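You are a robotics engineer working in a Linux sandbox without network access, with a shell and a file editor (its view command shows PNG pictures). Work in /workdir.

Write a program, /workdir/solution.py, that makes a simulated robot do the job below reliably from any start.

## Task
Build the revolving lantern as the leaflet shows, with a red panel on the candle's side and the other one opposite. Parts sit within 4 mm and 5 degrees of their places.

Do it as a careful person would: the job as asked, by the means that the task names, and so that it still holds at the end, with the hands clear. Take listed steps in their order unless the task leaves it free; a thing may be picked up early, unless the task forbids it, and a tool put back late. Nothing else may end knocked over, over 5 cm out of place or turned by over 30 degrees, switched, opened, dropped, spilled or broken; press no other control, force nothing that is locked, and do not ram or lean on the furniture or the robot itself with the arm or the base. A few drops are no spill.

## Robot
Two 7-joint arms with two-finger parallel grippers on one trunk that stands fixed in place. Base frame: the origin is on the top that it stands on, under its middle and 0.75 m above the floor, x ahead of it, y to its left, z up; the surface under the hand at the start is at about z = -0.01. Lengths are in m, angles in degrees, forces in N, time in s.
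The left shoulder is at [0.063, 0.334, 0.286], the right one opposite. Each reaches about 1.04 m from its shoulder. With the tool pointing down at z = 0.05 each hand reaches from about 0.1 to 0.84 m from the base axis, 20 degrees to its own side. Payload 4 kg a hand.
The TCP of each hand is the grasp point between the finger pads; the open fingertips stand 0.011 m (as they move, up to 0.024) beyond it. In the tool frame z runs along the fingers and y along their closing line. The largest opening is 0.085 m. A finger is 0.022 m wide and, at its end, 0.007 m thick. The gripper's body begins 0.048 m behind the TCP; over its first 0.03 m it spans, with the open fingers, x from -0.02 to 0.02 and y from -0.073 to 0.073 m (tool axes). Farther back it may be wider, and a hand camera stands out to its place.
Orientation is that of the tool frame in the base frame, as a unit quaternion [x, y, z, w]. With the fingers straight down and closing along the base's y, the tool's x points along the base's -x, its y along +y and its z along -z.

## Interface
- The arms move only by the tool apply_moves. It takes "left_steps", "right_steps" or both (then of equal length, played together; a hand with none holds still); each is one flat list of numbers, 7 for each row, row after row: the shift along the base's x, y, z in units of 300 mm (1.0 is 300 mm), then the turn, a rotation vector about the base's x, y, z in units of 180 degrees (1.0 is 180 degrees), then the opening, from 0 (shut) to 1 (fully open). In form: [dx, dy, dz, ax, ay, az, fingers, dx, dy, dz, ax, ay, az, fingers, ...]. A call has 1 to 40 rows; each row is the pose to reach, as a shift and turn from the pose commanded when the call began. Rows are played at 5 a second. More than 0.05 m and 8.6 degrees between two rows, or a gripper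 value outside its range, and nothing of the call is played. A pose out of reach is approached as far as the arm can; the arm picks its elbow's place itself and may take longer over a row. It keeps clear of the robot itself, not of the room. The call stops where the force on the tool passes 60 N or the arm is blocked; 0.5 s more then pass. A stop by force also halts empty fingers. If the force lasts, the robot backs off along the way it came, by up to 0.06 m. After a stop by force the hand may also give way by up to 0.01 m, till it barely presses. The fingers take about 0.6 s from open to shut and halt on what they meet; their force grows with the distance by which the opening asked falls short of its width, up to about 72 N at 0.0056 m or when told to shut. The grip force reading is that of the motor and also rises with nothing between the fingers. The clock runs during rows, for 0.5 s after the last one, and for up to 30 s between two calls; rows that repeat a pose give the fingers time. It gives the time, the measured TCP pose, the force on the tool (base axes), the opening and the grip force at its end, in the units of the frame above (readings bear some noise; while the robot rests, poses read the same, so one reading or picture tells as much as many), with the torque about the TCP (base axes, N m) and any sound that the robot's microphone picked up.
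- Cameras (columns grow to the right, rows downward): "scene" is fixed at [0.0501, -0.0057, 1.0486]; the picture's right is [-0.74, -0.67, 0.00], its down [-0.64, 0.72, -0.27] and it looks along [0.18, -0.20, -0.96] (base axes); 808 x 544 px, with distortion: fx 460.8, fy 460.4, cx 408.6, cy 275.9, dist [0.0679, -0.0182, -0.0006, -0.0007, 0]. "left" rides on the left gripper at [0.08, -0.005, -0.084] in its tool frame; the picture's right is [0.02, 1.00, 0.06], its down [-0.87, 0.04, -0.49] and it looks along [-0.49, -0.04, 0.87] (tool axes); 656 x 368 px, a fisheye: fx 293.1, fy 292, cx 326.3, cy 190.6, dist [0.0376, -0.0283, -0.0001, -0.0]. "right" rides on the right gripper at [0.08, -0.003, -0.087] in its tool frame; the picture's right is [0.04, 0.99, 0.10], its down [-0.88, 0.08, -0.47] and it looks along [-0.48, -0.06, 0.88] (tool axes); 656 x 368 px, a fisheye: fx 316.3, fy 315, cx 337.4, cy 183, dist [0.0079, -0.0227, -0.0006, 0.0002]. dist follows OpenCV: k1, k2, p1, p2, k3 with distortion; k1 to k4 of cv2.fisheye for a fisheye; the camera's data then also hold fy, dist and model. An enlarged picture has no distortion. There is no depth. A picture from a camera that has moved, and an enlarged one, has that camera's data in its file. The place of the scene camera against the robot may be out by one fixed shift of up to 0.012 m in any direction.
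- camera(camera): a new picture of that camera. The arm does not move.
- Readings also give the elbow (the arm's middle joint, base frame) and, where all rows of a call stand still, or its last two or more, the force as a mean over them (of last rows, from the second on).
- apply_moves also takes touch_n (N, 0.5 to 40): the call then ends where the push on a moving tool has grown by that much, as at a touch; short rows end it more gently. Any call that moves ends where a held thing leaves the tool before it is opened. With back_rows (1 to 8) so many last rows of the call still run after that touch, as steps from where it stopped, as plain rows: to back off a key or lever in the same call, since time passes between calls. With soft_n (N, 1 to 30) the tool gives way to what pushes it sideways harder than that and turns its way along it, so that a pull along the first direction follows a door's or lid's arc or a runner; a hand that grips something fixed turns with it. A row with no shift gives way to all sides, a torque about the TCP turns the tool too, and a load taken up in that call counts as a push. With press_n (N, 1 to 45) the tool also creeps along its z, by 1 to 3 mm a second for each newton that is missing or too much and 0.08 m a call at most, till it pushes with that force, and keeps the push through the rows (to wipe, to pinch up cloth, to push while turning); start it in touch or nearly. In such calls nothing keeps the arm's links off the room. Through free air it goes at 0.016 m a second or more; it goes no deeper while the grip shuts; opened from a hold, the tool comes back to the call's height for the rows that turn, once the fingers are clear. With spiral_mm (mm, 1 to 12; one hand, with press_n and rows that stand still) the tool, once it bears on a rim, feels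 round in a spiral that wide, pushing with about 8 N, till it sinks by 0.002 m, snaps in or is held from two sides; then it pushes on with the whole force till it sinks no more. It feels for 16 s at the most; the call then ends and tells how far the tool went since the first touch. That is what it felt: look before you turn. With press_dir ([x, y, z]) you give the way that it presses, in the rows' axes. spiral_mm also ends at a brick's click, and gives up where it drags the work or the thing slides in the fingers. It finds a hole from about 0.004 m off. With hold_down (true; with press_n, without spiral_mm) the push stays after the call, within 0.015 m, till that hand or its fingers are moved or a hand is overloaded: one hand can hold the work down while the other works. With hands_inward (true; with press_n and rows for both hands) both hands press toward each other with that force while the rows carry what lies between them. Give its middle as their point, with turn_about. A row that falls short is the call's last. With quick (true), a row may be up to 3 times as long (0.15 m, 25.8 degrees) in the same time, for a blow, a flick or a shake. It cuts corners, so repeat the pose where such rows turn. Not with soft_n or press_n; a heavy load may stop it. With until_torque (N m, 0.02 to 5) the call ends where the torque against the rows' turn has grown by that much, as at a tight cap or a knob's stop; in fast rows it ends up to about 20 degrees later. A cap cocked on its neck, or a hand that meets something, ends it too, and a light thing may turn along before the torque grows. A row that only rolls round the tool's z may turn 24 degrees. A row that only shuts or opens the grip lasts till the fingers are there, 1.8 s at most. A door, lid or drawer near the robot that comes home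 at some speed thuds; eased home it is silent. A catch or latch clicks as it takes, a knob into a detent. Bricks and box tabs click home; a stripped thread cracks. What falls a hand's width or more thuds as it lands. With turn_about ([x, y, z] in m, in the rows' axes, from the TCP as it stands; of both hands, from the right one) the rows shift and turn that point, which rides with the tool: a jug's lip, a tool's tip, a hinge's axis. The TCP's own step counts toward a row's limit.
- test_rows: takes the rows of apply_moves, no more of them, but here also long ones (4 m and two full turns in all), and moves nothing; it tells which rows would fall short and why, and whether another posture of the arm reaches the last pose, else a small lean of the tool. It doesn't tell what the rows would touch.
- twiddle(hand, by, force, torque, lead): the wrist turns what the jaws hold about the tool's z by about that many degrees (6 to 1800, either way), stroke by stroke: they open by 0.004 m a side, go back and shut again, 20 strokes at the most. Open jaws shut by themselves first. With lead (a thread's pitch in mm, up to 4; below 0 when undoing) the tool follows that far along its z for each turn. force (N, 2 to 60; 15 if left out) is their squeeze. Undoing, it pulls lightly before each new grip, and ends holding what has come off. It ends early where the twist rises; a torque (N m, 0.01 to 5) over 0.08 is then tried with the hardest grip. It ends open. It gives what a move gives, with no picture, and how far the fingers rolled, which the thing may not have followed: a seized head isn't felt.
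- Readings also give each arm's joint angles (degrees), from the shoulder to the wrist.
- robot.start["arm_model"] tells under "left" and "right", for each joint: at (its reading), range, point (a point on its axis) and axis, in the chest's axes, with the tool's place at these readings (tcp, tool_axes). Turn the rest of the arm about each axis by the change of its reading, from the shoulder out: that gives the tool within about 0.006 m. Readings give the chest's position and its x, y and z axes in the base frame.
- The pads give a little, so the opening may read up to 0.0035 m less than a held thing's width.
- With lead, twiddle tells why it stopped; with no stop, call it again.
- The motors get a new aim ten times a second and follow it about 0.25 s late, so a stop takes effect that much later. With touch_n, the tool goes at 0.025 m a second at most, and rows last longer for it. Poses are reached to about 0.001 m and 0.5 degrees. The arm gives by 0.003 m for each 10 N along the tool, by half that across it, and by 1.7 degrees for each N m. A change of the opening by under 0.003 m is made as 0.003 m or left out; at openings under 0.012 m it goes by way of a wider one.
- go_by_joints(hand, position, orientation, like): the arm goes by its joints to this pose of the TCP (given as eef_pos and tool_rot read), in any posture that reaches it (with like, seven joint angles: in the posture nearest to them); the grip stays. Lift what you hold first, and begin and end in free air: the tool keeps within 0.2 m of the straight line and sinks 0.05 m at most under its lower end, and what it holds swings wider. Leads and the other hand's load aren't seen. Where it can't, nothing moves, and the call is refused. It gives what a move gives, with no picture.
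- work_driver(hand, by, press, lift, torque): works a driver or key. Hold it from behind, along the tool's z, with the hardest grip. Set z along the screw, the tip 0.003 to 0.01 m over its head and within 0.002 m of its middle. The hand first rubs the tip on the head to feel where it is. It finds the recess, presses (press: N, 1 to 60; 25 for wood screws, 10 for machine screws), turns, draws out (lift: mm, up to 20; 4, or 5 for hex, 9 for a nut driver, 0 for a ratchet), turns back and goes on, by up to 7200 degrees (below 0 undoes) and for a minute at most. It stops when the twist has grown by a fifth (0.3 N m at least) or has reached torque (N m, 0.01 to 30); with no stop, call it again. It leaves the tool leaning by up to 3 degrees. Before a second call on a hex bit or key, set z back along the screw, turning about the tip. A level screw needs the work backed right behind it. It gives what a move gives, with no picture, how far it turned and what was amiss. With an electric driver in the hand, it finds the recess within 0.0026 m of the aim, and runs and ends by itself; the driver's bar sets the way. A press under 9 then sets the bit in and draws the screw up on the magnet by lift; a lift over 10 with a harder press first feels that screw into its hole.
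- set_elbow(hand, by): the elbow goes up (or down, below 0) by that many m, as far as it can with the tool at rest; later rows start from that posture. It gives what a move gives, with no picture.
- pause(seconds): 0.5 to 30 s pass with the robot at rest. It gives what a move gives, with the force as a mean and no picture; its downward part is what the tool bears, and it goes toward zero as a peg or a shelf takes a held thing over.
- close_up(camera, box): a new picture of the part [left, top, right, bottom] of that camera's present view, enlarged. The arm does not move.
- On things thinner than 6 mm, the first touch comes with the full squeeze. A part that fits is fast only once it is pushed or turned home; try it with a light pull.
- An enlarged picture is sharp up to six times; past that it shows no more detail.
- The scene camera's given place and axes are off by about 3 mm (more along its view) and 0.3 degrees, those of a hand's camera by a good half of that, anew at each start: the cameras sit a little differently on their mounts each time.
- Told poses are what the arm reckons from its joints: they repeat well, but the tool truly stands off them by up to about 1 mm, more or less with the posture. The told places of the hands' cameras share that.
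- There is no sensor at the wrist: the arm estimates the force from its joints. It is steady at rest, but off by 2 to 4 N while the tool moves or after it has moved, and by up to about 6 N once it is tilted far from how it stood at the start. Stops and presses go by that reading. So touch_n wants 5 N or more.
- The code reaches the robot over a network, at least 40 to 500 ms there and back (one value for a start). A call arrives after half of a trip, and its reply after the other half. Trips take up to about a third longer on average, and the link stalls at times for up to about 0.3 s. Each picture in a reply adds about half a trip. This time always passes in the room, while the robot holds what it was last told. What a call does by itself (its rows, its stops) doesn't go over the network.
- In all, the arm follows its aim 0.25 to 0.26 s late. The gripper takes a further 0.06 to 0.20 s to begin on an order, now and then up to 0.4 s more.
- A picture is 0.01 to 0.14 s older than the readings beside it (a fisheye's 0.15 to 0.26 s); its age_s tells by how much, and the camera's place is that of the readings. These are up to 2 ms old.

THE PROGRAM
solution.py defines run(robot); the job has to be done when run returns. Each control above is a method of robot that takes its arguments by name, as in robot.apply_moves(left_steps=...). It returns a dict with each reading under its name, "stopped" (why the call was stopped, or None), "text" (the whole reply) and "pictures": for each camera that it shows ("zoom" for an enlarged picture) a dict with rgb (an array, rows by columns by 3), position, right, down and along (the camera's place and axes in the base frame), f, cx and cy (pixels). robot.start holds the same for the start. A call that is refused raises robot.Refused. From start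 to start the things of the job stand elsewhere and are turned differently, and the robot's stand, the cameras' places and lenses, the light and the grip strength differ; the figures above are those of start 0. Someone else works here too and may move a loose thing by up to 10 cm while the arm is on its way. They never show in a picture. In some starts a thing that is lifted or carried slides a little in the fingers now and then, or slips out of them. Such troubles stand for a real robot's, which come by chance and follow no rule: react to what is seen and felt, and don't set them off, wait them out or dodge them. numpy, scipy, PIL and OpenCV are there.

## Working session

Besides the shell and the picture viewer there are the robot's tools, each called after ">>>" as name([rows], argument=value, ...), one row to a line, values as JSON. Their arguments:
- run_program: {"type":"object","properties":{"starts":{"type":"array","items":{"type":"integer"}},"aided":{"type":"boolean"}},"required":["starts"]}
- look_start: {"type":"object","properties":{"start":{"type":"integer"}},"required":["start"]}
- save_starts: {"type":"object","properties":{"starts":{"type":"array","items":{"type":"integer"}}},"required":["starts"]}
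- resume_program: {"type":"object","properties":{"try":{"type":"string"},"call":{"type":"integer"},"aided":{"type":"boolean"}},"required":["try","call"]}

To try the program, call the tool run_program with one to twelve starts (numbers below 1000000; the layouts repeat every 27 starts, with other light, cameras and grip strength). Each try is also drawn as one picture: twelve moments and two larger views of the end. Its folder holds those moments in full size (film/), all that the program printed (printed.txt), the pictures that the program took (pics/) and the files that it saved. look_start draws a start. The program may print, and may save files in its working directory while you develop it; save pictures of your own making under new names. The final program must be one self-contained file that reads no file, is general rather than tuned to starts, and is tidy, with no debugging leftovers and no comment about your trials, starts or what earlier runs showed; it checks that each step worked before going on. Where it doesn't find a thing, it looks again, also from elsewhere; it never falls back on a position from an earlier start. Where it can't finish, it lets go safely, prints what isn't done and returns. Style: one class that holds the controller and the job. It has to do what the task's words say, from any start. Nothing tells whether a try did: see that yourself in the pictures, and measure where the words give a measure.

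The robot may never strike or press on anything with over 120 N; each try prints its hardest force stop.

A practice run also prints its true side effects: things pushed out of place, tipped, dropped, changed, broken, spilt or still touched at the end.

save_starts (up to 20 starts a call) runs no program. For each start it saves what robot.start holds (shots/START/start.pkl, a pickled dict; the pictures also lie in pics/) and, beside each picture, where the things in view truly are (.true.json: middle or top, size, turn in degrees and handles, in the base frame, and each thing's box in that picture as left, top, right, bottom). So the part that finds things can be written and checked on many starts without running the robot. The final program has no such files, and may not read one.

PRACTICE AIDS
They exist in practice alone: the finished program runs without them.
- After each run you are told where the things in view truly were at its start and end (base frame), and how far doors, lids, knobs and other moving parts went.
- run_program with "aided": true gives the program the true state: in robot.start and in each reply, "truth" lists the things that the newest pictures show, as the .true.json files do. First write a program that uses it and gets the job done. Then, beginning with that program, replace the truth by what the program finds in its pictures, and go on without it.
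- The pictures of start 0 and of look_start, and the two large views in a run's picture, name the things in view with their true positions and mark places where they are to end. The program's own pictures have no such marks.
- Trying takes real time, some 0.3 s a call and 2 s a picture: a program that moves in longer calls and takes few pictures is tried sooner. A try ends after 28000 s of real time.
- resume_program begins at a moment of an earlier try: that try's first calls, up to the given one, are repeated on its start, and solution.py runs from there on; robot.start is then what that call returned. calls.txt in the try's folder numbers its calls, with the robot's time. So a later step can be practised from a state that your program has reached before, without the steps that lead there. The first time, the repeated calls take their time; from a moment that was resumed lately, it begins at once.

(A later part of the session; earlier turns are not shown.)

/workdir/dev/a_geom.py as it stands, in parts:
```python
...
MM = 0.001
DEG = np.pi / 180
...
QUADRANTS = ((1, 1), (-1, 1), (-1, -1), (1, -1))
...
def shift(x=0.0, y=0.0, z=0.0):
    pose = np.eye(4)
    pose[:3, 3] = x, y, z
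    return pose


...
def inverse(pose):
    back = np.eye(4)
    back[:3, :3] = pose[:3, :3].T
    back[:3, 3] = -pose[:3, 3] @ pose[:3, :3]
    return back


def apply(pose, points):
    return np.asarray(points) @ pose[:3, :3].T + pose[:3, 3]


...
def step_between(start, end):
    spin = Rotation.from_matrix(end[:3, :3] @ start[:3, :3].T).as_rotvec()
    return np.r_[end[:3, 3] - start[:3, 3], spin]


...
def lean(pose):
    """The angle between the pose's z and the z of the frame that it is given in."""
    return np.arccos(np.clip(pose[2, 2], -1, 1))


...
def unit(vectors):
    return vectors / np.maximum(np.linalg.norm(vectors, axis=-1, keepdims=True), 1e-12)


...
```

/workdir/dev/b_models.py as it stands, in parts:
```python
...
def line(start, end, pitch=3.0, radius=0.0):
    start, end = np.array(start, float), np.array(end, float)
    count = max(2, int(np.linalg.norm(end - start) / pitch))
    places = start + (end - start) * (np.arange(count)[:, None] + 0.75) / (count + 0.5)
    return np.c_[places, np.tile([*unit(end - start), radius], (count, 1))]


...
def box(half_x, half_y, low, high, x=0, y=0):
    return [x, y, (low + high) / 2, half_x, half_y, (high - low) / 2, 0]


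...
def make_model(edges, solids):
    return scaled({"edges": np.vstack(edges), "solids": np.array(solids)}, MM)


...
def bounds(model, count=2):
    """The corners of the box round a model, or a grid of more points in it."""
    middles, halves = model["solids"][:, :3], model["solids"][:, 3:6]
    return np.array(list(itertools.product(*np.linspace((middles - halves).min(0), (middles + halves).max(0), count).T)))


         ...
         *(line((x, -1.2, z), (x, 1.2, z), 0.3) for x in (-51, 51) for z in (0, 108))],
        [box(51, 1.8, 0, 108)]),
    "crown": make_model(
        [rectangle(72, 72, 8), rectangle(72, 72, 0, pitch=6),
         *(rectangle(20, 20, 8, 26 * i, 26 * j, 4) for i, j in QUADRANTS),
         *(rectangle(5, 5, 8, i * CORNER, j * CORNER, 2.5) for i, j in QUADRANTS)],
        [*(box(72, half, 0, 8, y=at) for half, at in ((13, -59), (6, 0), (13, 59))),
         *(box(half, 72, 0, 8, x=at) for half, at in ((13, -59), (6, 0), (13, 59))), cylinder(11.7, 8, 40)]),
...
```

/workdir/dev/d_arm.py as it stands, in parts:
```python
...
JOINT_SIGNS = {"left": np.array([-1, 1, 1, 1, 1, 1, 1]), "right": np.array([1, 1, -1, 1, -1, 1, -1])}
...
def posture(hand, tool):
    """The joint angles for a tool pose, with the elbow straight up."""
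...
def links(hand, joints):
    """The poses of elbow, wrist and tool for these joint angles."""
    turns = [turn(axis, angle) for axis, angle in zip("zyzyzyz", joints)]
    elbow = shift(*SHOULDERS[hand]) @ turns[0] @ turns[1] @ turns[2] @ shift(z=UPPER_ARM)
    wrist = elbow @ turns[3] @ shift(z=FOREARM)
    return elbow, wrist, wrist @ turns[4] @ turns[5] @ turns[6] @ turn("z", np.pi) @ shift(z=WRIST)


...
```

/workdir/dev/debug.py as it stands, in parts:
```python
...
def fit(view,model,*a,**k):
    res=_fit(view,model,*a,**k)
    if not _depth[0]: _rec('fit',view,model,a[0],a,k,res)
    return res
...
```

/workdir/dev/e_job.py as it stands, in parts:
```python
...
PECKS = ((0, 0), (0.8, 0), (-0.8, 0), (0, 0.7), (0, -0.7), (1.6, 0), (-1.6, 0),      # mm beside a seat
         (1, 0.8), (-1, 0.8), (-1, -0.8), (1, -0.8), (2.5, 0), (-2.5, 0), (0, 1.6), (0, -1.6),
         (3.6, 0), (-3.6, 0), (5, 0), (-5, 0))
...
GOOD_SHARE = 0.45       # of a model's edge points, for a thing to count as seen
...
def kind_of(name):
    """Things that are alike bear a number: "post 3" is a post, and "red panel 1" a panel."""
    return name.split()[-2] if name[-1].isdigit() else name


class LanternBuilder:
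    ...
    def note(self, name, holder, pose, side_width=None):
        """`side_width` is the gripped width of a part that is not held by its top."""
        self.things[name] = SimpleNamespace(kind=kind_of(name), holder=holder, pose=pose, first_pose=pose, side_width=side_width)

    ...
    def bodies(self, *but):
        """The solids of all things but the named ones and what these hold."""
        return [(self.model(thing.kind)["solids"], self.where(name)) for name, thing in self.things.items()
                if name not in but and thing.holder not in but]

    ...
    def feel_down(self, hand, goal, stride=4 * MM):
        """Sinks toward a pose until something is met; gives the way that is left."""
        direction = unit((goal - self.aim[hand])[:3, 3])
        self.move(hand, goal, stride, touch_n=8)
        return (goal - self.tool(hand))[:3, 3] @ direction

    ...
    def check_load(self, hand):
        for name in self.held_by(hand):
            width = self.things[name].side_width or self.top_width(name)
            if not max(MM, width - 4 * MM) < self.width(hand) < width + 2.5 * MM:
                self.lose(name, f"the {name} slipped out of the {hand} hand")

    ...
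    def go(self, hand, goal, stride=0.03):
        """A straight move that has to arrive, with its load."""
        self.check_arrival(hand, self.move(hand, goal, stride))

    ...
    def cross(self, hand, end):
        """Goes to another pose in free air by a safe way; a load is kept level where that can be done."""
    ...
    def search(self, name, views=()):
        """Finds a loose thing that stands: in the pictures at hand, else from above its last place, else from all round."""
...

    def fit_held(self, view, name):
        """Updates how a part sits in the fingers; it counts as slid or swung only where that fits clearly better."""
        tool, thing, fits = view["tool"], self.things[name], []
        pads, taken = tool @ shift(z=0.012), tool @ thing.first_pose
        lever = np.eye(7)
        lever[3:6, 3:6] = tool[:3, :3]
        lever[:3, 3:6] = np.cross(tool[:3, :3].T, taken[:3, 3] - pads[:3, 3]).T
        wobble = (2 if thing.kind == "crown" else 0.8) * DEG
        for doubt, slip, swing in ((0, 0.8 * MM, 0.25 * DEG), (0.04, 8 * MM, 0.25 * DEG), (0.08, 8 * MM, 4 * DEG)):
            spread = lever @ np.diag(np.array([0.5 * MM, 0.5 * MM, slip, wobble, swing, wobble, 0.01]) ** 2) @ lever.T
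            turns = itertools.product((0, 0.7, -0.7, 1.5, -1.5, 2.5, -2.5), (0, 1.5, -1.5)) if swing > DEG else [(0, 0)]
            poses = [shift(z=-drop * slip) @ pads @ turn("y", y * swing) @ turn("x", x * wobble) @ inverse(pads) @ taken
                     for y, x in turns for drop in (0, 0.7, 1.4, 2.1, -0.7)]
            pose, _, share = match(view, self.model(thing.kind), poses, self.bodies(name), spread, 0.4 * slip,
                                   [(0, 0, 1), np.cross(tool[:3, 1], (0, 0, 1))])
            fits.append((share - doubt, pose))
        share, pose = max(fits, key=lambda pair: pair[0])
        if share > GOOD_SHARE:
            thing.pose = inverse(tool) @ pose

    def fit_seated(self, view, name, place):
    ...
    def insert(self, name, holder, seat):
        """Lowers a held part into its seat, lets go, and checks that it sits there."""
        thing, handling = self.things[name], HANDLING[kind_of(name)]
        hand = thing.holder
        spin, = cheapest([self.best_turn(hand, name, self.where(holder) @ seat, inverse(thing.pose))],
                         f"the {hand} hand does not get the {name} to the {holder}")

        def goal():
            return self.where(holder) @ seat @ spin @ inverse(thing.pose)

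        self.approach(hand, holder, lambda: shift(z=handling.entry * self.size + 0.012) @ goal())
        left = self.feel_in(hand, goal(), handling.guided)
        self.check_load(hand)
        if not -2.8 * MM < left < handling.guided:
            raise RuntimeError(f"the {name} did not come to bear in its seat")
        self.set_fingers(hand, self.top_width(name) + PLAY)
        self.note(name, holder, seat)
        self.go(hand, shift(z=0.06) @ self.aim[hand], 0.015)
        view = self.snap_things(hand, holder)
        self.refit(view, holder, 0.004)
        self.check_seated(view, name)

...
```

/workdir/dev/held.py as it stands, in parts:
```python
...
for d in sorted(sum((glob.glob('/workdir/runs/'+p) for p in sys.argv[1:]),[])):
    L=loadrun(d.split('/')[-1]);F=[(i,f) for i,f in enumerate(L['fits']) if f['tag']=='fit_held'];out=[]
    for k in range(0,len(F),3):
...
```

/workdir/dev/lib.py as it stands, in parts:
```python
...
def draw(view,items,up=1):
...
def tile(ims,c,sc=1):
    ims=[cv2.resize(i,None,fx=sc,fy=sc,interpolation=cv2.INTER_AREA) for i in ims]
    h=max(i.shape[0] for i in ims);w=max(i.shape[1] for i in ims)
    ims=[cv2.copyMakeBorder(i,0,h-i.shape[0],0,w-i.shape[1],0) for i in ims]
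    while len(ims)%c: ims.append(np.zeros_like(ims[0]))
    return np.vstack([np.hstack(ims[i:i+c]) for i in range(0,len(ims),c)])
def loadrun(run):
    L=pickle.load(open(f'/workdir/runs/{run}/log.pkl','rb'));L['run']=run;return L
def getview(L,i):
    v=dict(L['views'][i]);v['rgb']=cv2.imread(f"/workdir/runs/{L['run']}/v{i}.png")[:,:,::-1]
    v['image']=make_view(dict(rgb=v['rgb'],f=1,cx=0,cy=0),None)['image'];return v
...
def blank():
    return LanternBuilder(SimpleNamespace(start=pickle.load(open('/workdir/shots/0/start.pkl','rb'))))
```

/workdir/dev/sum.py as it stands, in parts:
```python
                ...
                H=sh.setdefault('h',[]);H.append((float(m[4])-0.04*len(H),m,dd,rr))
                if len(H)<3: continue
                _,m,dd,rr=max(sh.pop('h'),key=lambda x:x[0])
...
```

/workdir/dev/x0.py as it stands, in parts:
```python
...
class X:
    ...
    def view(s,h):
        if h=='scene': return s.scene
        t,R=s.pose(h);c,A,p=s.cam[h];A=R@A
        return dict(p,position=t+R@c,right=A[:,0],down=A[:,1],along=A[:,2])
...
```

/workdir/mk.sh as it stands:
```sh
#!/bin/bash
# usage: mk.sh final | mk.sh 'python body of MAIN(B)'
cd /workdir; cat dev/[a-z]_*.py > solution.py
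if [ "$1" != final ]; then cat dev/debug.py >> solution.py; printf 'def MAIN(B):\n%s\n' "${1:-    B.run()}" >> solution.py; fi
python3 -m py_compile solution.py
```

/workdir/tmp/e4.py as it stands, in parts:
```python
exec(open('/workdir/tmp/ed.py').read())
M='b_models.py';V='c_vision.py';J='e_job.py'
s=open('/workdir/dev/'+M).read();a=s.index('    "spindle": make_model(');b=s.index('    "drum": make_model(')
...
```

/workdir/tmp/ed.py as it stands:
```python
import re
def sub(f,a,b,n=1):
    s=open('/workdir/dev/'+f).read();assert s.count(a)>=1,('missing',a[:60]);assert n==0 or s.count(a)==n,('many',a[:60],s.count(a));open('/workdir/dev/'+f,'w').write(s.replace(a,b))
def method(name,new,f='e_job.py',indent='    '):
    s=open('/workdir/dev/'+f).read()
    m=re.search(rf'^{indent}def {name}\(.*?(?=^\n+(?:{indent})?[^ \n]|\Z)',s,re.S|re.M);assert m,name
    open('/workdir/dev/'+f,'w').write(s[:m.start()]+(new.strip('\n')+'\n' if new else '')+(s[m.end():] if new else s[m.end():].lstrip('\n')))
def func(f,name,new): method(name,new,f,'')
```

View /workdir/tmp/a.png

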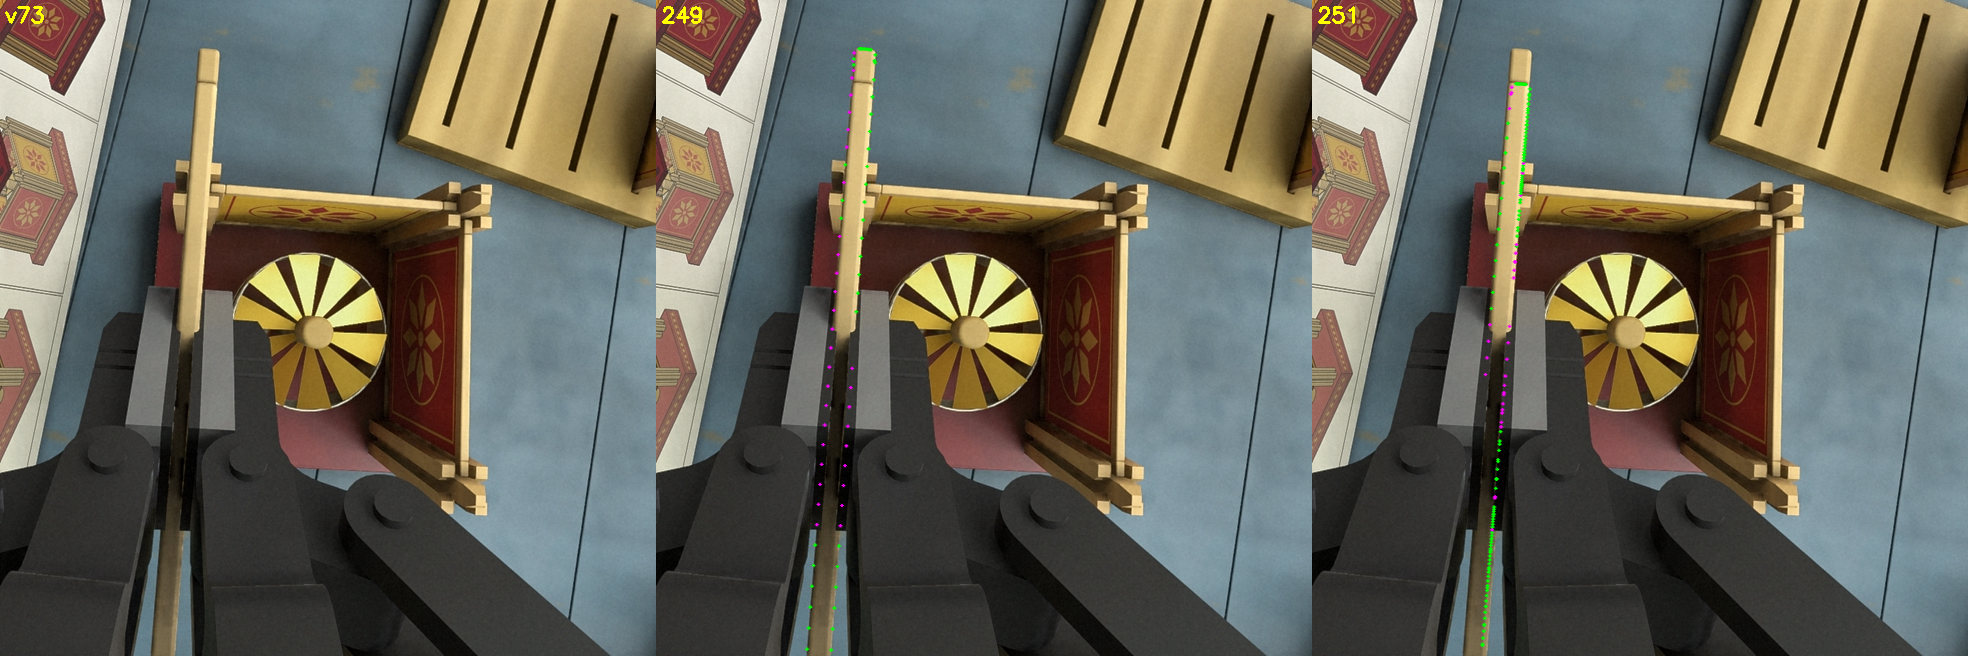

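```bash
cd /workdir && cp -r dev dev_bak023 && cat > tmp/e1.py <<'EOF'
exec(open('/workdir/tmp/ed.py').read())
sub('b_models.py','''        [box(51, 1.8, 0, 108)]),
''','''        [box(51, 1.8, 0, 108)]),
    "panel's top bar": make_model(
        [*(line((16 * i, 1.7 * j, 108), (50 * i, 1.7 * j, 108), 2) for i, j in QUADRANTS),
         *(line((x, -1.1, 108), (x, 1.1, 108), 0.3) for x in (-51, -45, 45, 51))],
        [box(51, 1.7, 102, 108)]),
''')
method('fit_held','''
    def fit_held(self, view, name):
        """Updates how a part sits in the fingers; it counts as having slid down only where that fits clearly better."""
        tool, thing, fits = view["tool"], self.things[name], []
        pads, taken = tool @ shift(z=0.012), tool @ thing.first_pose
        model = self.model("panel's top bar" if thing.kind == "panel" else thing.kind)
        wobble = {"crown": 2, "panel": 0.1}.get(thing.kind, 0.8) * DEG
        lever = np.eye(7)
        lever[3:6, 3:6] = tool[:3, :3]
        lever[:3, 3:6] = np.cross(tool[:3, :3].T, taken[:3, 3] - pads[:3, 3]).T
        for doubt, slip in ((0, 0.8 * MM), (0.04, 8 * MM)):
            spread = lever * (0.5 * MM, 0.5 * MM, slip, wobble, 0.25 * DEG, wobble, 0.01)
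            poses = [shift(z=-drop * slip) @ taken for drop in (0, 0.7, 1.4, 2.1, -0.7)]
            pose, _, share = match(view, model, poses, self.bodies(name), spread @ spread.T, 0.4 * slip,
                                   [(0, 0, 1), np.cross(tool[:3, 1], (0, 0, 1))])
            fits.append((share - doubt, pose))
        share, pose = max(fits, key=lambda pair: pair[0])
        if share > GOOD_SHARE:
            thing.pose = inverse(tool) @ pose
''')
EOF
python3 tmp/e1.py
cat > dev/held2.py <<'EOF'
# refit the logged in-hand views with the present fit_held; usage: held2.py kind pattern...
exec(open('/workdir/dev/lib.py').read())
_m=match;S=[]
def match(*a,**k):
    r=_m(*a,**k);S.append(r[2]);return r
E=[]
for d in sorted(sum((glob.glob('/workdir/runs/'+p) for p in sys.argv[2:]),[])):
    L=loadrun(d.split('/')[-1]);done=set();out=[];B=blank()
    for i,f in enumerate(L['fits']):
        if f['tag']!='fit_held' or f['view'] in done or (sys.argv[1]!='all' and kind_of(f['name']) not in sys.argv[1]): continue
        done.add(f['view']);v=getview(L,f['view']);n=f['name'];B.size=v['size'];B.things={};B.note(n,'left',inverse(v['tool'])@f['p0']);B.bodies=lambda *a:f['args'][1]
        S.clear();B.fit_held(v,n);P=v['tool']@B.things[n].pose;mid=bounds(B.model(kind_of(n))).mean(0);c=apply(P,mid);c0=apply(f['p0'],mid)
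        T=min([t for t in v['truth'] or [] if t['name'].endswith(kind_of(n))],key=lambda t:np.linalg.norm(c-t['centre']),default=None)
        if T is None or np.linalg.norm(c-T['centre'])>.04: continue
        x=np.cross(v['tool'][:3,1],(0,0,1));y=v['tool'][:3,1];tr=(T['centre']-c0)*1000;e=(c-c0)*1000;E.append([tr@x,tr@y,tr[2],e@x,e@y,e[2],max(S)])
        if max(abs(tr[2]-1),abs(e@x),abs(e[2]))>2.5: out.append(f"{kind_of(n)[:2]}#{i} true({tr@x:.0f},{tr[2]:.0f}) fit({e@x:.0f},{e[2]:.0f},t{lean(P)/DEG:.0f})"+'/'.join(f"{s*100:.0f}" for s in S))
    if out: print(L['run'],' | '.join(out))
E=np.array(E);print(len(E),'err mean',(E[:,3:6]-E[:,:3]).mean(0),'sd',(E[:,3:6]-E[:,:3]).std(0),'nominal sd',E[:,:3].std(0),'share',np.percentile(E[:,6],(0,5,50)))
EOF
export OMP_NUM_THREADS=1 OPENBLAS_NUM_THREADS=1; (python3 dev/held2.py panel '021*' '017*' > tmp/h1.txt &  python3 dev/held2.py panel '023*' > tmp/h2.txt; wait); cat tmp/h1.txt tmp/h2.txt
```

```text
023_start54 pa#96 true(1,2) fit(0,3,t0)75/93 | pa#100 true(0,2) fit(0,3,t0)81/89
023_start56 pa#149 true(1,1) fit(0,-4,t0)78/89 | pa#153 true(1,0) fit(0,-4,t0)76/92
023_start58 pa#97 true(-0,-13) fit(-0,-14,t0)30/73 | pa#106 true(0,-3) fit(-1,-1,t0)66/70 | pa#110 true(0,-2) fit(-1,-1,t0)85/83 | pa#170 true(-0,-4) fit(-1,-1,t1)88/90 | pa#174 true(-0,-4) fit(0,-4,t0)75/84 | pa#178 true(-1,-4) fit(-1,-1,t1)89/92 | pa#182 true(0,-4) fit(-1,-1,t0)93/93 | pa#186 true(-1,-4) fit(-1,-1,t2)90/93 | pa#190 true(-0,-4) fit(0,-4,t0)73/87 | pa#194 true(-0,-4) fit(0,-5,t0)85/92 | pa#198 true(-0,-5) fit(0,-4,t0)74/90 | pa#202 true(0,-4) fit(-1,-1,t0)90/93
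023_start66 pa#107 true(-1,1) fit(0,-5,t0)77/84 | pa#184 true(-0,0) fit(0,-5,t0)74/79
80 err mean [ 0.666 -0.033 -0.829] sd [0.881 0.464 1.585] nominal sd [0.886 0.528 2.363] share [0.548 0.655 0.84 ]Traceback (most recent call last):
  File "/workdir/dev/held2.py", line 12, in <module>
    S.clear();B.fit_held(v,n);P=v['tool']@B.things[n].pose;mid=bounds(B.model(kind_of(n))).mean(0);c=apply(P,mid);c0=apply(f['p0'],mid)
              ~~~~~~~~~~^^^^^
  File "/workdir/dev/e_job.py", line 575, in fit_held
    pose, _, share = match(view, model, poses, self.bodies(name), spread @ spread.T, 0.4 * slip,
                     ~~~~~^^^^^^^^^^^^^^^^^^^^^^^^^^^^^^^^^^^^^^^^^^^^^^^^^^^^^^^^^^^^^^^^^^^^^^
                           [(0, 0, 1), np.cross(tool[:3, 1], (0, 0, 1))])
                           ^^^^^^^^^^^^^^^^^^^^^^^^^^^^^^^^^^^^^^^^^^^^^^
  File "/workdir/dev/held2.py", line 5, in match
    r=_m(*a,**k);S.append(r[2]);return r
  File "/workdir/dev/c_vision.py", line 191, in match
    starts = itertools.product([poses[0], *slide(view, model, poses, bodies, radius, axes)], (4, 12))
                                           ~~~~~^^^^^^^^^^^^^^^^^^^^^^^^^^^^^^^^^^^^^^^^^^
  File "/workdir/dev/c_vision.py", line 116, in slide
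    points, _, normals = edges_in_view(view, model, pose, bodies)
                         ~~~~~~~~~~~~~^^^^^^^^^^^^^^^^^^^^^^^^^^^
  File "/workdir/dev/c_vision.py", line 75, in edges_in_view
    points, along = visible_edges(model, pose, view["camera"][:3, 3], [*view["fingers"], *bodies])
                    ~~~~~~~~~~~~~^^^^^^^^^^^^^^^^^^^^^^^^^^^^^^^^^^^^^^^^^^^^^^^^^^^^^^^^^^^^^^^^^
  File "/workdir/dev/c_vision.py", line 69, in visible_edges
    seen = in_sight(points, eye, [(model["solids"], pose), *bodies])
  File "/workdir/dev/c_vision.py", line 54, in in_sight
    for solids, pose in bodies:
        ^^^^^^^^^^^^
ValueError: too many values to unpack (expected 2)
```

```bash
cd /workdir && export OMP_NUM_THREADS=1 OPENBLAS_NUM_THREADS=1; (python3 dev/held2.py panel '021*' > tmp/h1.txt &  python3 dev/held2.py candle,spindle,drum,post,crown '021*' > tmp/h2.txt; wait); cat tmp/h1.txt tmp/h2.txt
cat > tmp/v1.py <<'EOF'
exec(open('/workdir/dev/lib.py').read())
ims=[]
for a in sys.argv[1].split(','):
    r,i=a.split(':');L=loadrun(r);f=L['fits'][int(i)];v=getview(L,f['view']);B=blank();B.size=v['size']
    m=B.model("panel's top bar");im=draw(v,[(m,f['p0'],[])]);ims.append(im[:,80:420])
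cv2.imwrite('/workdir/tmp/a.png',tile(ims,len(ims)))
EOF
python3 tmp/v1.py 023_start56:149,023_start66:107,023_start66:184,023_start54:96
```

```text
021_start28 pa#259 true(-1,-6) fit(0,-5,t0)72/76 | pa#263 true(-1,-5) fit(-1,-1,t0)79/80
021_start6 pa#269 true(0,-1) fit(-0,10,t0)54/62
32 err mean [ 0.791  0.073 -0.189] sd [0.649 0.617 2.308] nominal sd [0.723 0.52  1.711] share [0.519 0.58  0.779]
021_start28 cr#279 true(-0,-3) fit(-1,-2,t0)81/81
021_start32 ca#96 true(-1,-2) fit(-1,-1,t0)69/71 | ca#100 true(-1,-2) fit(-1,-1,t0)78/79
021_start35 ca#96 true(1,-2) fit(1,1,t0)61/61 | ca#100 true(-0,-2) fit(0,1,t1)51/54
021_start6 ca#96 true(-1,-2) fit(0,-0,t0)48/48 | ca#100 true(-1,-2) fit(-0,-0,t0)55/55
72 err mean [ 0.369 -0.044 -0.095] sd [0.624 0.372 1.063] nominal sd [0.729 0.394 1.13 ] share [0.478 0.593 0.762]
```

View /workdir/tmp/a.png

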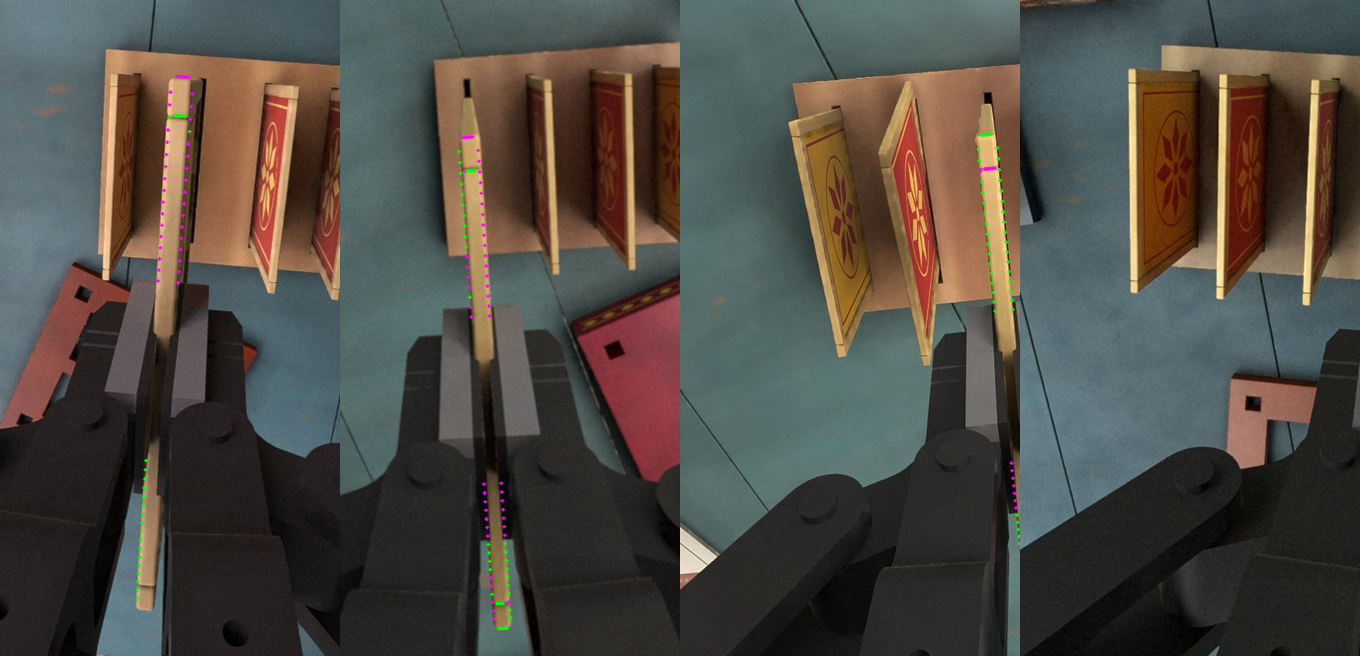

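```bash
cd /workdir && cat > tmp/e1.py <<'EOF'
exec(open('/workdir/tmp/ed.py').read())
sub('b_models.py','(line((16 * i, 1.7 * j, 108), (50 * i, 1.7 * j, 108), 2)','(line((16 * i, 1.6 * j, 108), (50 * i, 1.6 * j, 108), 2)')
sub('b_models.py','[box(51, 1.7, 102, 108)]','[box(51, 1.6, 102, 108)]')
sub('e_job.py','''            fits.append((share - doubt, pose))
        share, pose = max(fits, key=lambda pair: pair[0])
''','''            if pose[2, 3] < taken[2, 3] + 2.5 * MM:
                fits.append((share - doubt, pose))
        share, pose = max(fits, key=lambda pair: pair[0], default=(0, None))
''')
method('feel_in','''
    def feel_in(self, hand, goal, guided, beyond):
        """Lowers the load till it bears; where that is on a rim, lifts it and tries close by.

        Tells whether it bears between `guided` over the goal and `beyond` under it.
        """
        across = unit(goal[:3, 1] * (1, 1, 0))
        for x, y in PECKS:
            aside = shift(*MM * (x * np.cross(across, (0, 0, 1)) + y * across)) @ goal
            if x or y:
                self.go(hand, shift(z=4 * MM) @ self.aim[hand])
                self.go(hand, shift(z=(self.aim[hand] - goal)[2, 3]) @ aside)
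            left = self.feel_down(hand, shift(z=-beyond) @ aside, 2.5 * MM)
            if left < beyond + guided:
                if left > beyond + 2 * MM:
                    left = self.feel_down(hand, shift(z=-beyond) @ aside, 1.5 * MM)
                return left > 0.7 * MM
        return False
''')
sub('e_job.py','''        left = self.feel_in(hand, goal(), handling.guided)
        self.check_load(hand)
        if not -2.8 * MM < left < handling.guided:
''','''        slid = max(0.0, (self.aim[hand] @ (thing.first_pose - thing.pose))[2, 3])
        bears = self.feel_in(hand, goal(), handling.guided, slid + 3.5 * MM)
        self.check_load(hand)
        if not bears:
''')
sub('sum.py','if len(H)<3: continue','if len(H)<(3 if d.split("/")[-1]<"024" else 2): continue')
EOF
python3 tmp/e1.py; export OMP_NUM_THREADS=1 OPENBLAS_NUM_THREADS=1; (python3 dev/held2.py panel '021*' > tmp/h1.txt &  python3 dev/held2.py panel '023*' > tmp/h2.txt; wait); cat tmp/h1.txt tmp/h2.txt; python3 dev/sum.py '021*' | cut -c1-700
```

```text
021_start28 pa#259 true(-1,-6) fit(-1,-1,t0)67/68 | pa#263 true(-1,-5) fit(-1,-1,t0)73/73
32 err mean [ 0.751  0.079 -0.439] sd [0.641 0.563 1.506] nominal sd [0.723 0.52  1.711] share [0.519 0.594 0.771]
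023_start58 pa#97 true(-0,-13) fit(-0,-14,t0)30/76 | pa#106 true(0,-3) fit(-1,-1,t0)68/71 | pa#110 true(0,-2) fit(-1,-1,t0)85/83 | pa#170 true(-0,-4) fit(0,-4,t1)75/89 | pa#174 true(-0,-4) fit(-0,-0,t0)89/90 | pa#178 true(-1,-4) fit(0,-5,t1)77/91 | pa#182 true(0,-4) fit(-0,-0,t0)91/91 | pa#186 true(-1,-4) fit(-0,-0,t2)88/91 | pa#190 true(-0,-4) fit(0,-2,t0)77/86 | pa#194 true(-0,-4) fit(0,-2,t0)75/90 | pa#198 true(-0,-5) fit(0,-2,t0)83/90 | pa#202 true(0,-4) fit(0,-5,t0)75/91
80 err mean [ 0.686  0.021 -0.387] sd [0.834 0.473 1.373] nominal sd [0.886 0.528 2.363] share [0.496 0.602 0.889]
021_start10 928.4 s1.0481 z-0.0019 | ca@33 l-1.9 | sp@62 r-2.8 | dr@95 l-1.8 | po1@123 r-1.9 | po2@156 l-1.8 | po3@187 r-2.6 | po4@218 drawn mov(efit#208 -0.2 -2.7 0.1 r0.2) r-2.5 | yepa2@271 r-2.5 | repa2@299 mov(held#233 1.8 -1.6 -7. r1.0) mov(held#237 1.4 -5.5 -2.2 r3.1) r-2.7 | repa1@326 r-2.7 | yepa1@354 r-2.4 | cr@382 mov(efit#267 -3.4 1.4 0.2 r0.1) low(efit#276 0.56) r-2.1
021_start13 601.6 s0.9642 z-0.0049 | ca@33 mov(efit#100 0.1 2.8 -0. r0.2) l-2.5 | sp@61 !the fingers did not shut on the spindle as they should mov(ated#134 0.9 -2.7 0.3 r0.4) !the fingers did not shut on the spindle as they should mov(ated#139 1. -2.8 0.4 r0.4) !the fingers did not shut on the spindle as they should mov(ated#144 0.9 -2.8 0.4 r0.4) !the fingers did not shut on the spindle as they should RuntimeError: the fingers did not shut on the spindle as they should
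021_start28 935.3 s0.9915 z-0.0075 | ca@32 r-2.5 | sp@61 low(ated#109 0.50) low(held#120 0.57) r-3.3 | dr@93 l-3.7 | po1@122 l-2.6 | po2@153 l-2.9 | po3@182 l-2.9 | po4@212 drawn r-3.3 | repa2@277 r-2.4 | repa1@305 mov(held#235 -0.3 1.4 -4.6 r0.9) mov(held#238 -0.1 -0.3 -4.8 r0.0) r-3.2 mov(ated#242 2.4 0.3 0.2 r1.6) | yepa1@332 r-3.0 mov(ated#255 -0.2 1.7 0.1 r0.6) | yepa2@359 mov(held#264 -0. -0.1 -6. r0.1) r-2.4 | cr@386 low(efit#270 0.05) !the crown is not where it was S#0(1.01 0 0 [ 0 -1 -0]) S#1(1.02 0 0 [ 0 -1 0]) r-0.8
021_start32 183.3 s1.0221 z-0.0096 | ca@33 l-2.9 | sp@60 !the left hand finds no free way RuntimeError: the left hand finds no free way
021_start35 707.1 s1.0709 z-0.0061 | ca@32 low(held#100 0.51) r-2.5 | sp@60 r-2.9 | dr@91 r-3.3 | po1@119 r-3.1 | po2@152 l-2.6 | po3@184 r-2.9 | po4@215 r-3.0 | yepa2@244 r-2.9 mov(ated#225 0.3 3.7 0.1 r1.8) | yepa1@272 r-3.8 | repa2@299 r-3.3 | repa1@326 r-2.8 | cr@355 low(efit#274 0.57) r-2.2
021_start40 607.2 s0.9627 z-0.0044 | ca@33 l-2.9 | sp@61 !the fingers did not shut on the spindle as they should low(ated#126 0.58) mov(ated#129 0.4 -2.2 0.1 r0.5) !the fingers did not shut on the spindle as they should low(ated#136 0.57) !the fingers did not shut on the spindle as they should low(ated#141 0.51) !the fingers did not shut on the spindle as they should RuntimeError: the fingers did not shut on the spindle as they should
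021_start6 1012.5 s1.0526 z-0.0025 | ca@32 low(held#96 0.48) low(held#100 0.55) r-2.8 | sp@59 r-3.2 | dr@89 low(efit#126 0.17) !the drum is not where it was S#0(0.83 0 0 [-1 1 1]) S#1(0.94 0 0 [-1 1 0]) l-3.8 | po1@154 r-2.8 | po2@186 r-2.5 | po3@215 r-2.9 | po4@245 drawn r-2.6 | yepa2@312 r-3.2 | repa2@340 mov(held#241 1. -0.8 -10.2 r0.5) l-3.4 | repa1@370 mov(held#251 -2.9 4.2 -15. r2.2) mov(held#254 0.7 0.4 -14.5 r0.5) l-3.7 | yepa1@399 !the fingers met something on the way to the yellow panel 1 l-2.1 | cr@442 low(efit#280 0.59) low(efit#284 0.56) r-2.0
021_start7 278.0 s0.9364 z-0.0032 | ca@34 r-2.6 | sp@61 !the spindle does not stand in the post rack RuntimeError: the spindle does not stand in the post rack
```

```bash
cd /workdir && grep -v "fit#" runs/023_start54/log.txt | grep -n -B3 -A0 "did not get" | cut -c1-230 | head -70
```

```text
146- 505.3   swing right <181.2 -418.4 200.0 y-13.8 t14.2> -> None q [-86.9, 32.1, -0.2, 126.2, -22.0, 80.8, 96.7] dq 0
147- 514.7   feel_down right <182.2 -381.1 25.4 y-13.8 t14.0> -> -0.0004 w 0.034 g 0.0 F [0.4, -2.8, -0.2] e [ 0.5  0.3 -0.1  0.1 -0.   0.3]
148- 519.2   set_fingers right 0.0000 -> None w 0.0055 g 76.3 F [3.8, -7.9, -5.4] e [ 0.3 -3.9 -5.1 -0.3 -1.7  0.8]
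149: 520.5  ! scoop the right hand did not get where it was sent
150: 520.5  ! take the right hand did not get where it was sent
151- 522.7   set_fingers right 0.0340 -> None w 0.034 g 0.1 F [0.9, -0.8, 0.5] e [ 1.5  4.  17.1  2.   2.3 -0.1]
152: 524.0  ! scoop the right hand did not get where it was sent
153: 524.0  ! take the right hand did not get where it was sent
--
169- 588.5   hand_over yellow panel 1 <132.7 -226.9 18.2 y175.8 t0.0> -> None 
170- 594.7   follow right . -> None q [-175.6, -22.5, -94.1, 88.1, -22.5, 89.4, 81.4] dq 123
171- 603.9   follow left . -> None q [54.8, 27.8, -32.4, 76.3, 11.0, 68.4, -162.1] dq 32
172: 608.0  ! insert the left hand did not get where it was sent
173: 608.0  ! build_in the left hand did not get where it was sent
174- 609.1   follow left . -> None q [57.7, 40.9, -28.2, 52.9, 13.3, 79.0, -155.9] dq 28
175: 612.6  ! insert the left hand did not get where it was sent
176- 614.3   follow left . -> None q [56.9, 40.9, -29.8, 53.5, 14.2, 78.5, -157.4] dq 30
177: 617.7  ! insert the left hand did not get where it was sent
178- 627.2   follow left . -> None q [-29.0, 7.1, 28.2, 89.8, -3.4, 84.1, 57.5] dq 28
179- 627.2 ===== crown call 304 real 754
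180- 630.0   set_fingers right 0.0411 -> None w 0.0407 g 0.0 F [0.8, -0.3, -0.7] e [ 1.1  1.1  1.6 -0.8 -0.2  0.2]
181: 632.3  ! follow the right hand did not get where it was sent
182: 632.3  ! grasp the right hand did not get where it was sent
183: 632.3  ! take the right hand did not get where it was sent
184- 632.3   set_fingers right 0.0411 -> None w 0.0407 g 0.1 F [-0.1, -1.2, -0.6] e [0. 0. 0. 0. 0. 0.]
185: 634.6  ! follow the right hand did not get where it was sent
186: 634.6  ! grasp the right hand did not get where it was sent
187: 634.6  ! take the right hand did not get where it was sent
188- 634.6   set_fingers right 0.0411 -> None w 0.0407 g 0.0 F [0.4, -1.2, -0.5] e [0. 0. 0. 0. 0. 0.]
189: 640.8  ! follow the right hand did not get where it was sent
190: 640.8  ! grasp the right hand did not get where it was sent
191: 640.8  ! take the right hand did not get where it was sent
192- 640.8   set_fingers right 0.0411 -> None w 0.0407 g 0.1 F [-0.6, -0.6, -0.9] e [0. 0. 0. 0. 0. 0.]
193- 646.4   follow right . -> None q [-162.2, -20.2, -98.8, 118.4, -23.3, 60.4, 60.3] dq 119
194: 649.3  ! grasp the right hand did not get where it was sent
195: 649.3  ! take the right hand did not get where it was sent
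--
203- 671.1   TEXT heard: thud / stopped in row 20 (right hand): the held thing left the tool; the commanded pose is now the measured one
204- 675.5  ! follow the crown slipped out of the right hand
205- 675.5  ! build_in the crown slipped out of the right hand
206: 677.4  ! follow the right hand did not get where it was sent
207: 678.2  ! follow the right hand did not get where it was sent
```

```bash
cd /workdir; ./mk.sh '    for h in HANDS:
        def show(t):
            e=links(h,posture(h,B.tool(h)))[0][:3,3];print(h,t,B.readings["time_s"],B.readings[h+"_joint angles"],(B.readings[h+"_elbow"]-e)*1000,step_between(B.aim[h],B.tool(h))[:3]*1000,B.readings.get("stopped"))
        show("before")
        for k in range(2):
            try: r=B.robot.set_elbow(hand=h,by=0.2);B.readings.update(r);show(r["text"].split("\n")[-1][:60])
            except Exception as e: print(e)'
```

```text
(no output)
```

>>> resume_program(try="023_start54", call=304, aided=true)

```text
start 54: the program ran to its end; ended at 632 s after 7 calls; force stops 0; side effects: feast panel is still touched; picture: runs/024_start54/film.png
truly, at the start (base frame, m): lantern base middle [0.136, -0.167, 0.011], turned -94.0 degrees; lantern post middle [0.21, 0.192, 0.075], turned 179.0 degrees; lantern post middle [0.21, 0.138, 0.075], turned 178.0 degrees; lantern post middle [0.21, 0.085, 0.075], turned 90.0 degrees; lantern post middle [0.211, 0.032, 0.075], turned 0.0 degrees; spindle middle [0.211, -0.021, 0.046], turned 99.0 degrees; short candle middle [0.095, 0.013, 0.007], turned 166.0 degrees; fish drum middle [0.307, -0.17, 0.019], turned -19.0 degrees; red panel middle [0.278, -0.368, 0.052], turned 78.0 degrees; yellow panel middle [0.361, -0.386, 0.052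], turned 78.0 degrees; yellow panel middle [0.236, -0.359, 0.052], turned -102.0 degrees; red panel middle [0.319, -0.377, 0.052], turned -102.0 degrees; lantern crown middle [0.279, -0.604, 0.012], turned -14.0 degrees; leaflet middle [0.58, -0.175, 0.12], turned -87.0 degrees; stack of craft paper middle [0.526, -0.623, -0.004], turned -71.0 degrees; panel rack middle [0.299, -0.372, 0.003], turned -102.0 degrees
truly, at the end (base frame, m): lantern base middle [0.136, -0.166, 0.011], turned -94.0 degrees; lantern post middle [0.21, 0.192, 0.075], turned 179.0 degrees; lantern post middle [0.21, 0.138, 0.075], turned 178.0 degrees; lantern post middle [0.21, 0.085, 0.075], turned 90.0 degrees; lantern post middle [0.211, 0.032, 0.075], turned 0.0 degrees; spindle middle [0.211, -0.021, 0.046], turned 99.0 degrees; short candle middle [0.095, 0.013, 0.007], turned 166.0 degrees; fish drum middle [0.307, -0.17, 0.019], turned -19.0 degrees; red panel middle [0.281, -0.368, 0.052], turned 77.0 degrees; yellow panel middle [0.366, -0.388, 0.052], turned 77.0 degrees; yellow panel middle [0.271, 0.62, 0.299], turned 0.0 degrees; red panel middle [0.323, -0.377, 0.052], turned -103.0 degrees; lantern crown middle [0.279, -0.604, 0.012], turned -14.0 degrees; panel rack middle [0.302, -0.373, 0.003], turned -103.0 degrees; stack of craft paper middle [0.526, -0.623, -0.004], turned -71.0 degrees
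left before 628.3 [-28.9, 6.8, 28.1, 90.1, -3.3, 83.8, 57.4] [12.6 -9.2 -0.8] [0. 0. 0.] None
left chest axes: [[1.0, 0.0, 0.0], [0.0, 1.0, 0.0], [0.0, 0.0, 1. 629.4 [-28.9, 6.8, 28.1, 90.1, -3.3, 83.8, 57.4] [12.6 -9.2 -0.8] [ 0.   0.  -0.1] None
left chest axes: [[1.0, 0.0, 0.0], [0.0, 1.0, 0.0], [0.0, 0.0, 1. 630.2 [-28.9, 6.8, 28.1, 90.1, -3.3, 83.8, 57.4] [12.6 -9.2 -0.8] [ 0.   0.  -0.1] None
right before 630.2 [-175.5, -22.4, -94.1, 88.1, -22.4, 89.4, 81.2] [136.3  62.4 -32.1] [0.1 0.  0. ] None
right chest axes: [[1.0, 0.0, 0.0], [0.0, 1.0, 0.0], [0.0, 0.0, 1. 631.1 [-175.5, -22.4, -94.1, 88.1, -22.4, 89.4, 81.2] [136.3  62.4 -32.1] [0.1 0.  0. ] None
right chest axes: [[1.0, 0.0, 0.0], [0.0, 1.0, 0.0], [0.0, 0.0, 1. 631.9 [-175.5, -22.4, -94.1, 88.1, -22.4, 89.4, 81.2] [136.3  62.4 -32.1] [0. 0. 0.] None
real 691 cpu 1
```

```bash
cd /workdir && cat > tmp/q.py <<'EOF'
exec(open('/workdir/dev/lib.py').read())
import re
R=[]
for f in glob.glob('/workdir/runs/02[123]*/log.txt'):
    for l in open(f):
        m=re.search(r'follow (\w+) .* q (\[.*\]) dq (\d+)',l)
        if not m: continue
        h=m[1];q=np.array(eval(m[2]))*DEG*JOINT_SIGNS[h];e,_,T=links(h,q);q1=posture(h,T);M=links(h,(q+q1)/2)[2];d=step_between(T,M)
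        R.append([int(m[3]),np.linalg.norm(d[:3])*1000,d[2]*1000,np.linalg.norm(d[3:])/DEG,np.linalg.norm((e-links(h,q1)[0])[:3,3])*1000])
R=np.array(R)
for a,b in((0,10),(10,20),(20,30),(30,45),(45,70),(70,999)):
    s=R[(R[:,0]>=a)&(R[:,0]<b)];print(a,b,len(s),abs(s).max(0))
EOF
python3 tmp/q.py; grep -v "fit#" runs/023_start54/log.txt | sed -n 143,170p | cut -c1-220
```

```text
0 10 43 [ 9.     0.416  0.386  0.08  21.198]
10 20 41 [19.     1.947  1.828  0.274 31.784]
20 30 28 [29.     6.252  5.728  0.947 57.316]
30 45 28 [44.    10.375  8.899  2.053 97.11 ]
45 70 18 [ 68.     30.521  29.018   4.726 194.753]
70 999 15 [144.    231.177 227.098  25.609 449.672]
 481.1    stray#3 v50 yellow panel 1 merit 0.66 lean 104 104 [ 1. -0. -2.]
 481.1   recover yellow panel 1 . -> None 
 493.0   set_fingers right 0.0340 -> None w 0.034 g 0.0 F [1.2, -0.9, 1.1] e [-0.2 -0.7 -0.2  0.  -0.  -0.1]
 505.3   swing right <181.2 -418.4 200.0 y-13.8 t14.2> -> None q [-86.9, 32.1, -0.2, 126.2, -22.0, 80.8, 96.7] dq 0
 514.7   feel_down right <182.2 -381.1 25.4 y-13.8 t14.0> -> -0.0004 w 0.034 g 0.0 F [0.4, -2.8, -0.2] e [ 0.5  0.3 -0.1  0.1 -0.   0.3]
 519.2   set_fingers right 0.0000 -> None w 0.0055 g 76.3 F [3.8, -7.9, -5.4] e [ 0.3 -3.9 -5.1 -0.3 -1.7  0.8]
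 520.5  ! scoop the right hand did not get where it was sent
 520.5  ! take the right hand did not get where it was sent
 522.7   set_fingers right 0.0340 -> None w 0.034 g 0.1 F [0.9, -0.8, 0.5] e [ 1.5  4.  17.1  2.   2.3 -0.1]
 524.0  ! scoop the right hand did not get where it was sent
 524.0  ! take the right hand did not get where it was sent
 524.0   set_fingers right 0.0340 -> None w 0.034 g 0.0 F [1.9, -2.1, -1.5] e [0. 0. 0. 0. 0. 0.]
 527.0   swing right <181.9 -417.5 200.0 y-13.8 t14.0> -> None q [-86.9, 32.3, -0.6, 126.1, -22.0, 80.8, 96.4] dq 1
 536.0   feel_down right <195.8 -366.3 23.7 y-14.6 t16.1> -> 0.0002 w 0.034 g 0.1 F [1.2, -4.7, 0.7] e [ 0.3 -0.1  0.4 -0.2  0.   0.1]
 540.7   set_fingers right 0.0000 -> None w 0.0037 g 75.6 F [1.2, -2.5, -0.8] e [-0.   0.2 -0.5 -0.4  0.   0.1]
 542.1   set_fingers right 0.0000 -> None w 0.0037 g 75.6 F [1.0, -1.8, -2.1] e [ 0.2  0.5 -0.1 -0.3  0.   0.1]
 542.1   scoop yellow panel 1 right <53.6 15.5 33.6 y139.1 t-90.0> <-13.3 27.2 0.0 y30.0 t0.0> <62.4 0.0 33.6 y116.6 t-90.0> -> None 
 543.6   take yellow panel 1 <132.7 -226.9 18.2 y175.8 t0.0> -> None 
 555.6   follow right . -> None q [-120.6, -38.6, -108.0, 82.7, -63.2, 104.3, -55.4] dq 143
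 557.4   set_fingers left 0.0198 -> None w 0.0205 g 0.0 F [1.5, -1.4, 0.9] e [-0.3  0.  -0.5 -0.1 -0.   0. ]
 568.6   follow left . -> None q [20.1, -16.1, -76.8, 128.9, 53.2, 65.1, 30.4] dq 95
 575.6   swing left <206.3 198.3 326.1 y-110.8 t-3.3> -> None q [48.6, -17.7, -0.8, 117.3, 5.1, 77.9, 60.7] dq 2
 578.5   swing left <365.7 118.8 396.9 y-65.0 t40.0> -> None q [8.5, -11.6, 0.9, 113.4, -38.5, 60.1, 71.8] dq 1
 583.2   feel_down left <387.6 72.3 335.7 y-65.0 t40.0> -> -0.0000 w 0.0205 g 0.0 F [0.9, -1.7, 2.9] e [-0.1  0.1 -0.2 -0.1 -0.1 -0.2]
 584.8   set_fingers left 0.0000 -> None w 0.0037 g 75.7 F [-0.9, -3.1, 2.2] e [-0.3 -0.1 -0.4 -0.  -0.  -0.3]
 586.2   set_fingers right 0.0198 -> None w 0.02 g 0.1 F [0.7, -2.3, -0.3] e [ 0.1 -0.1  0.  -0.2 -0.1  0.2]
 588.5   hand_over yellow panel 1 <132.7 -226.9 18.2 y175.8 t0.0> -> None 
 594.7   follow right . -> None q [-175.6, -22.5, -94.1, 88.1, -22.5, 89.4, 81.4] dq 123
```

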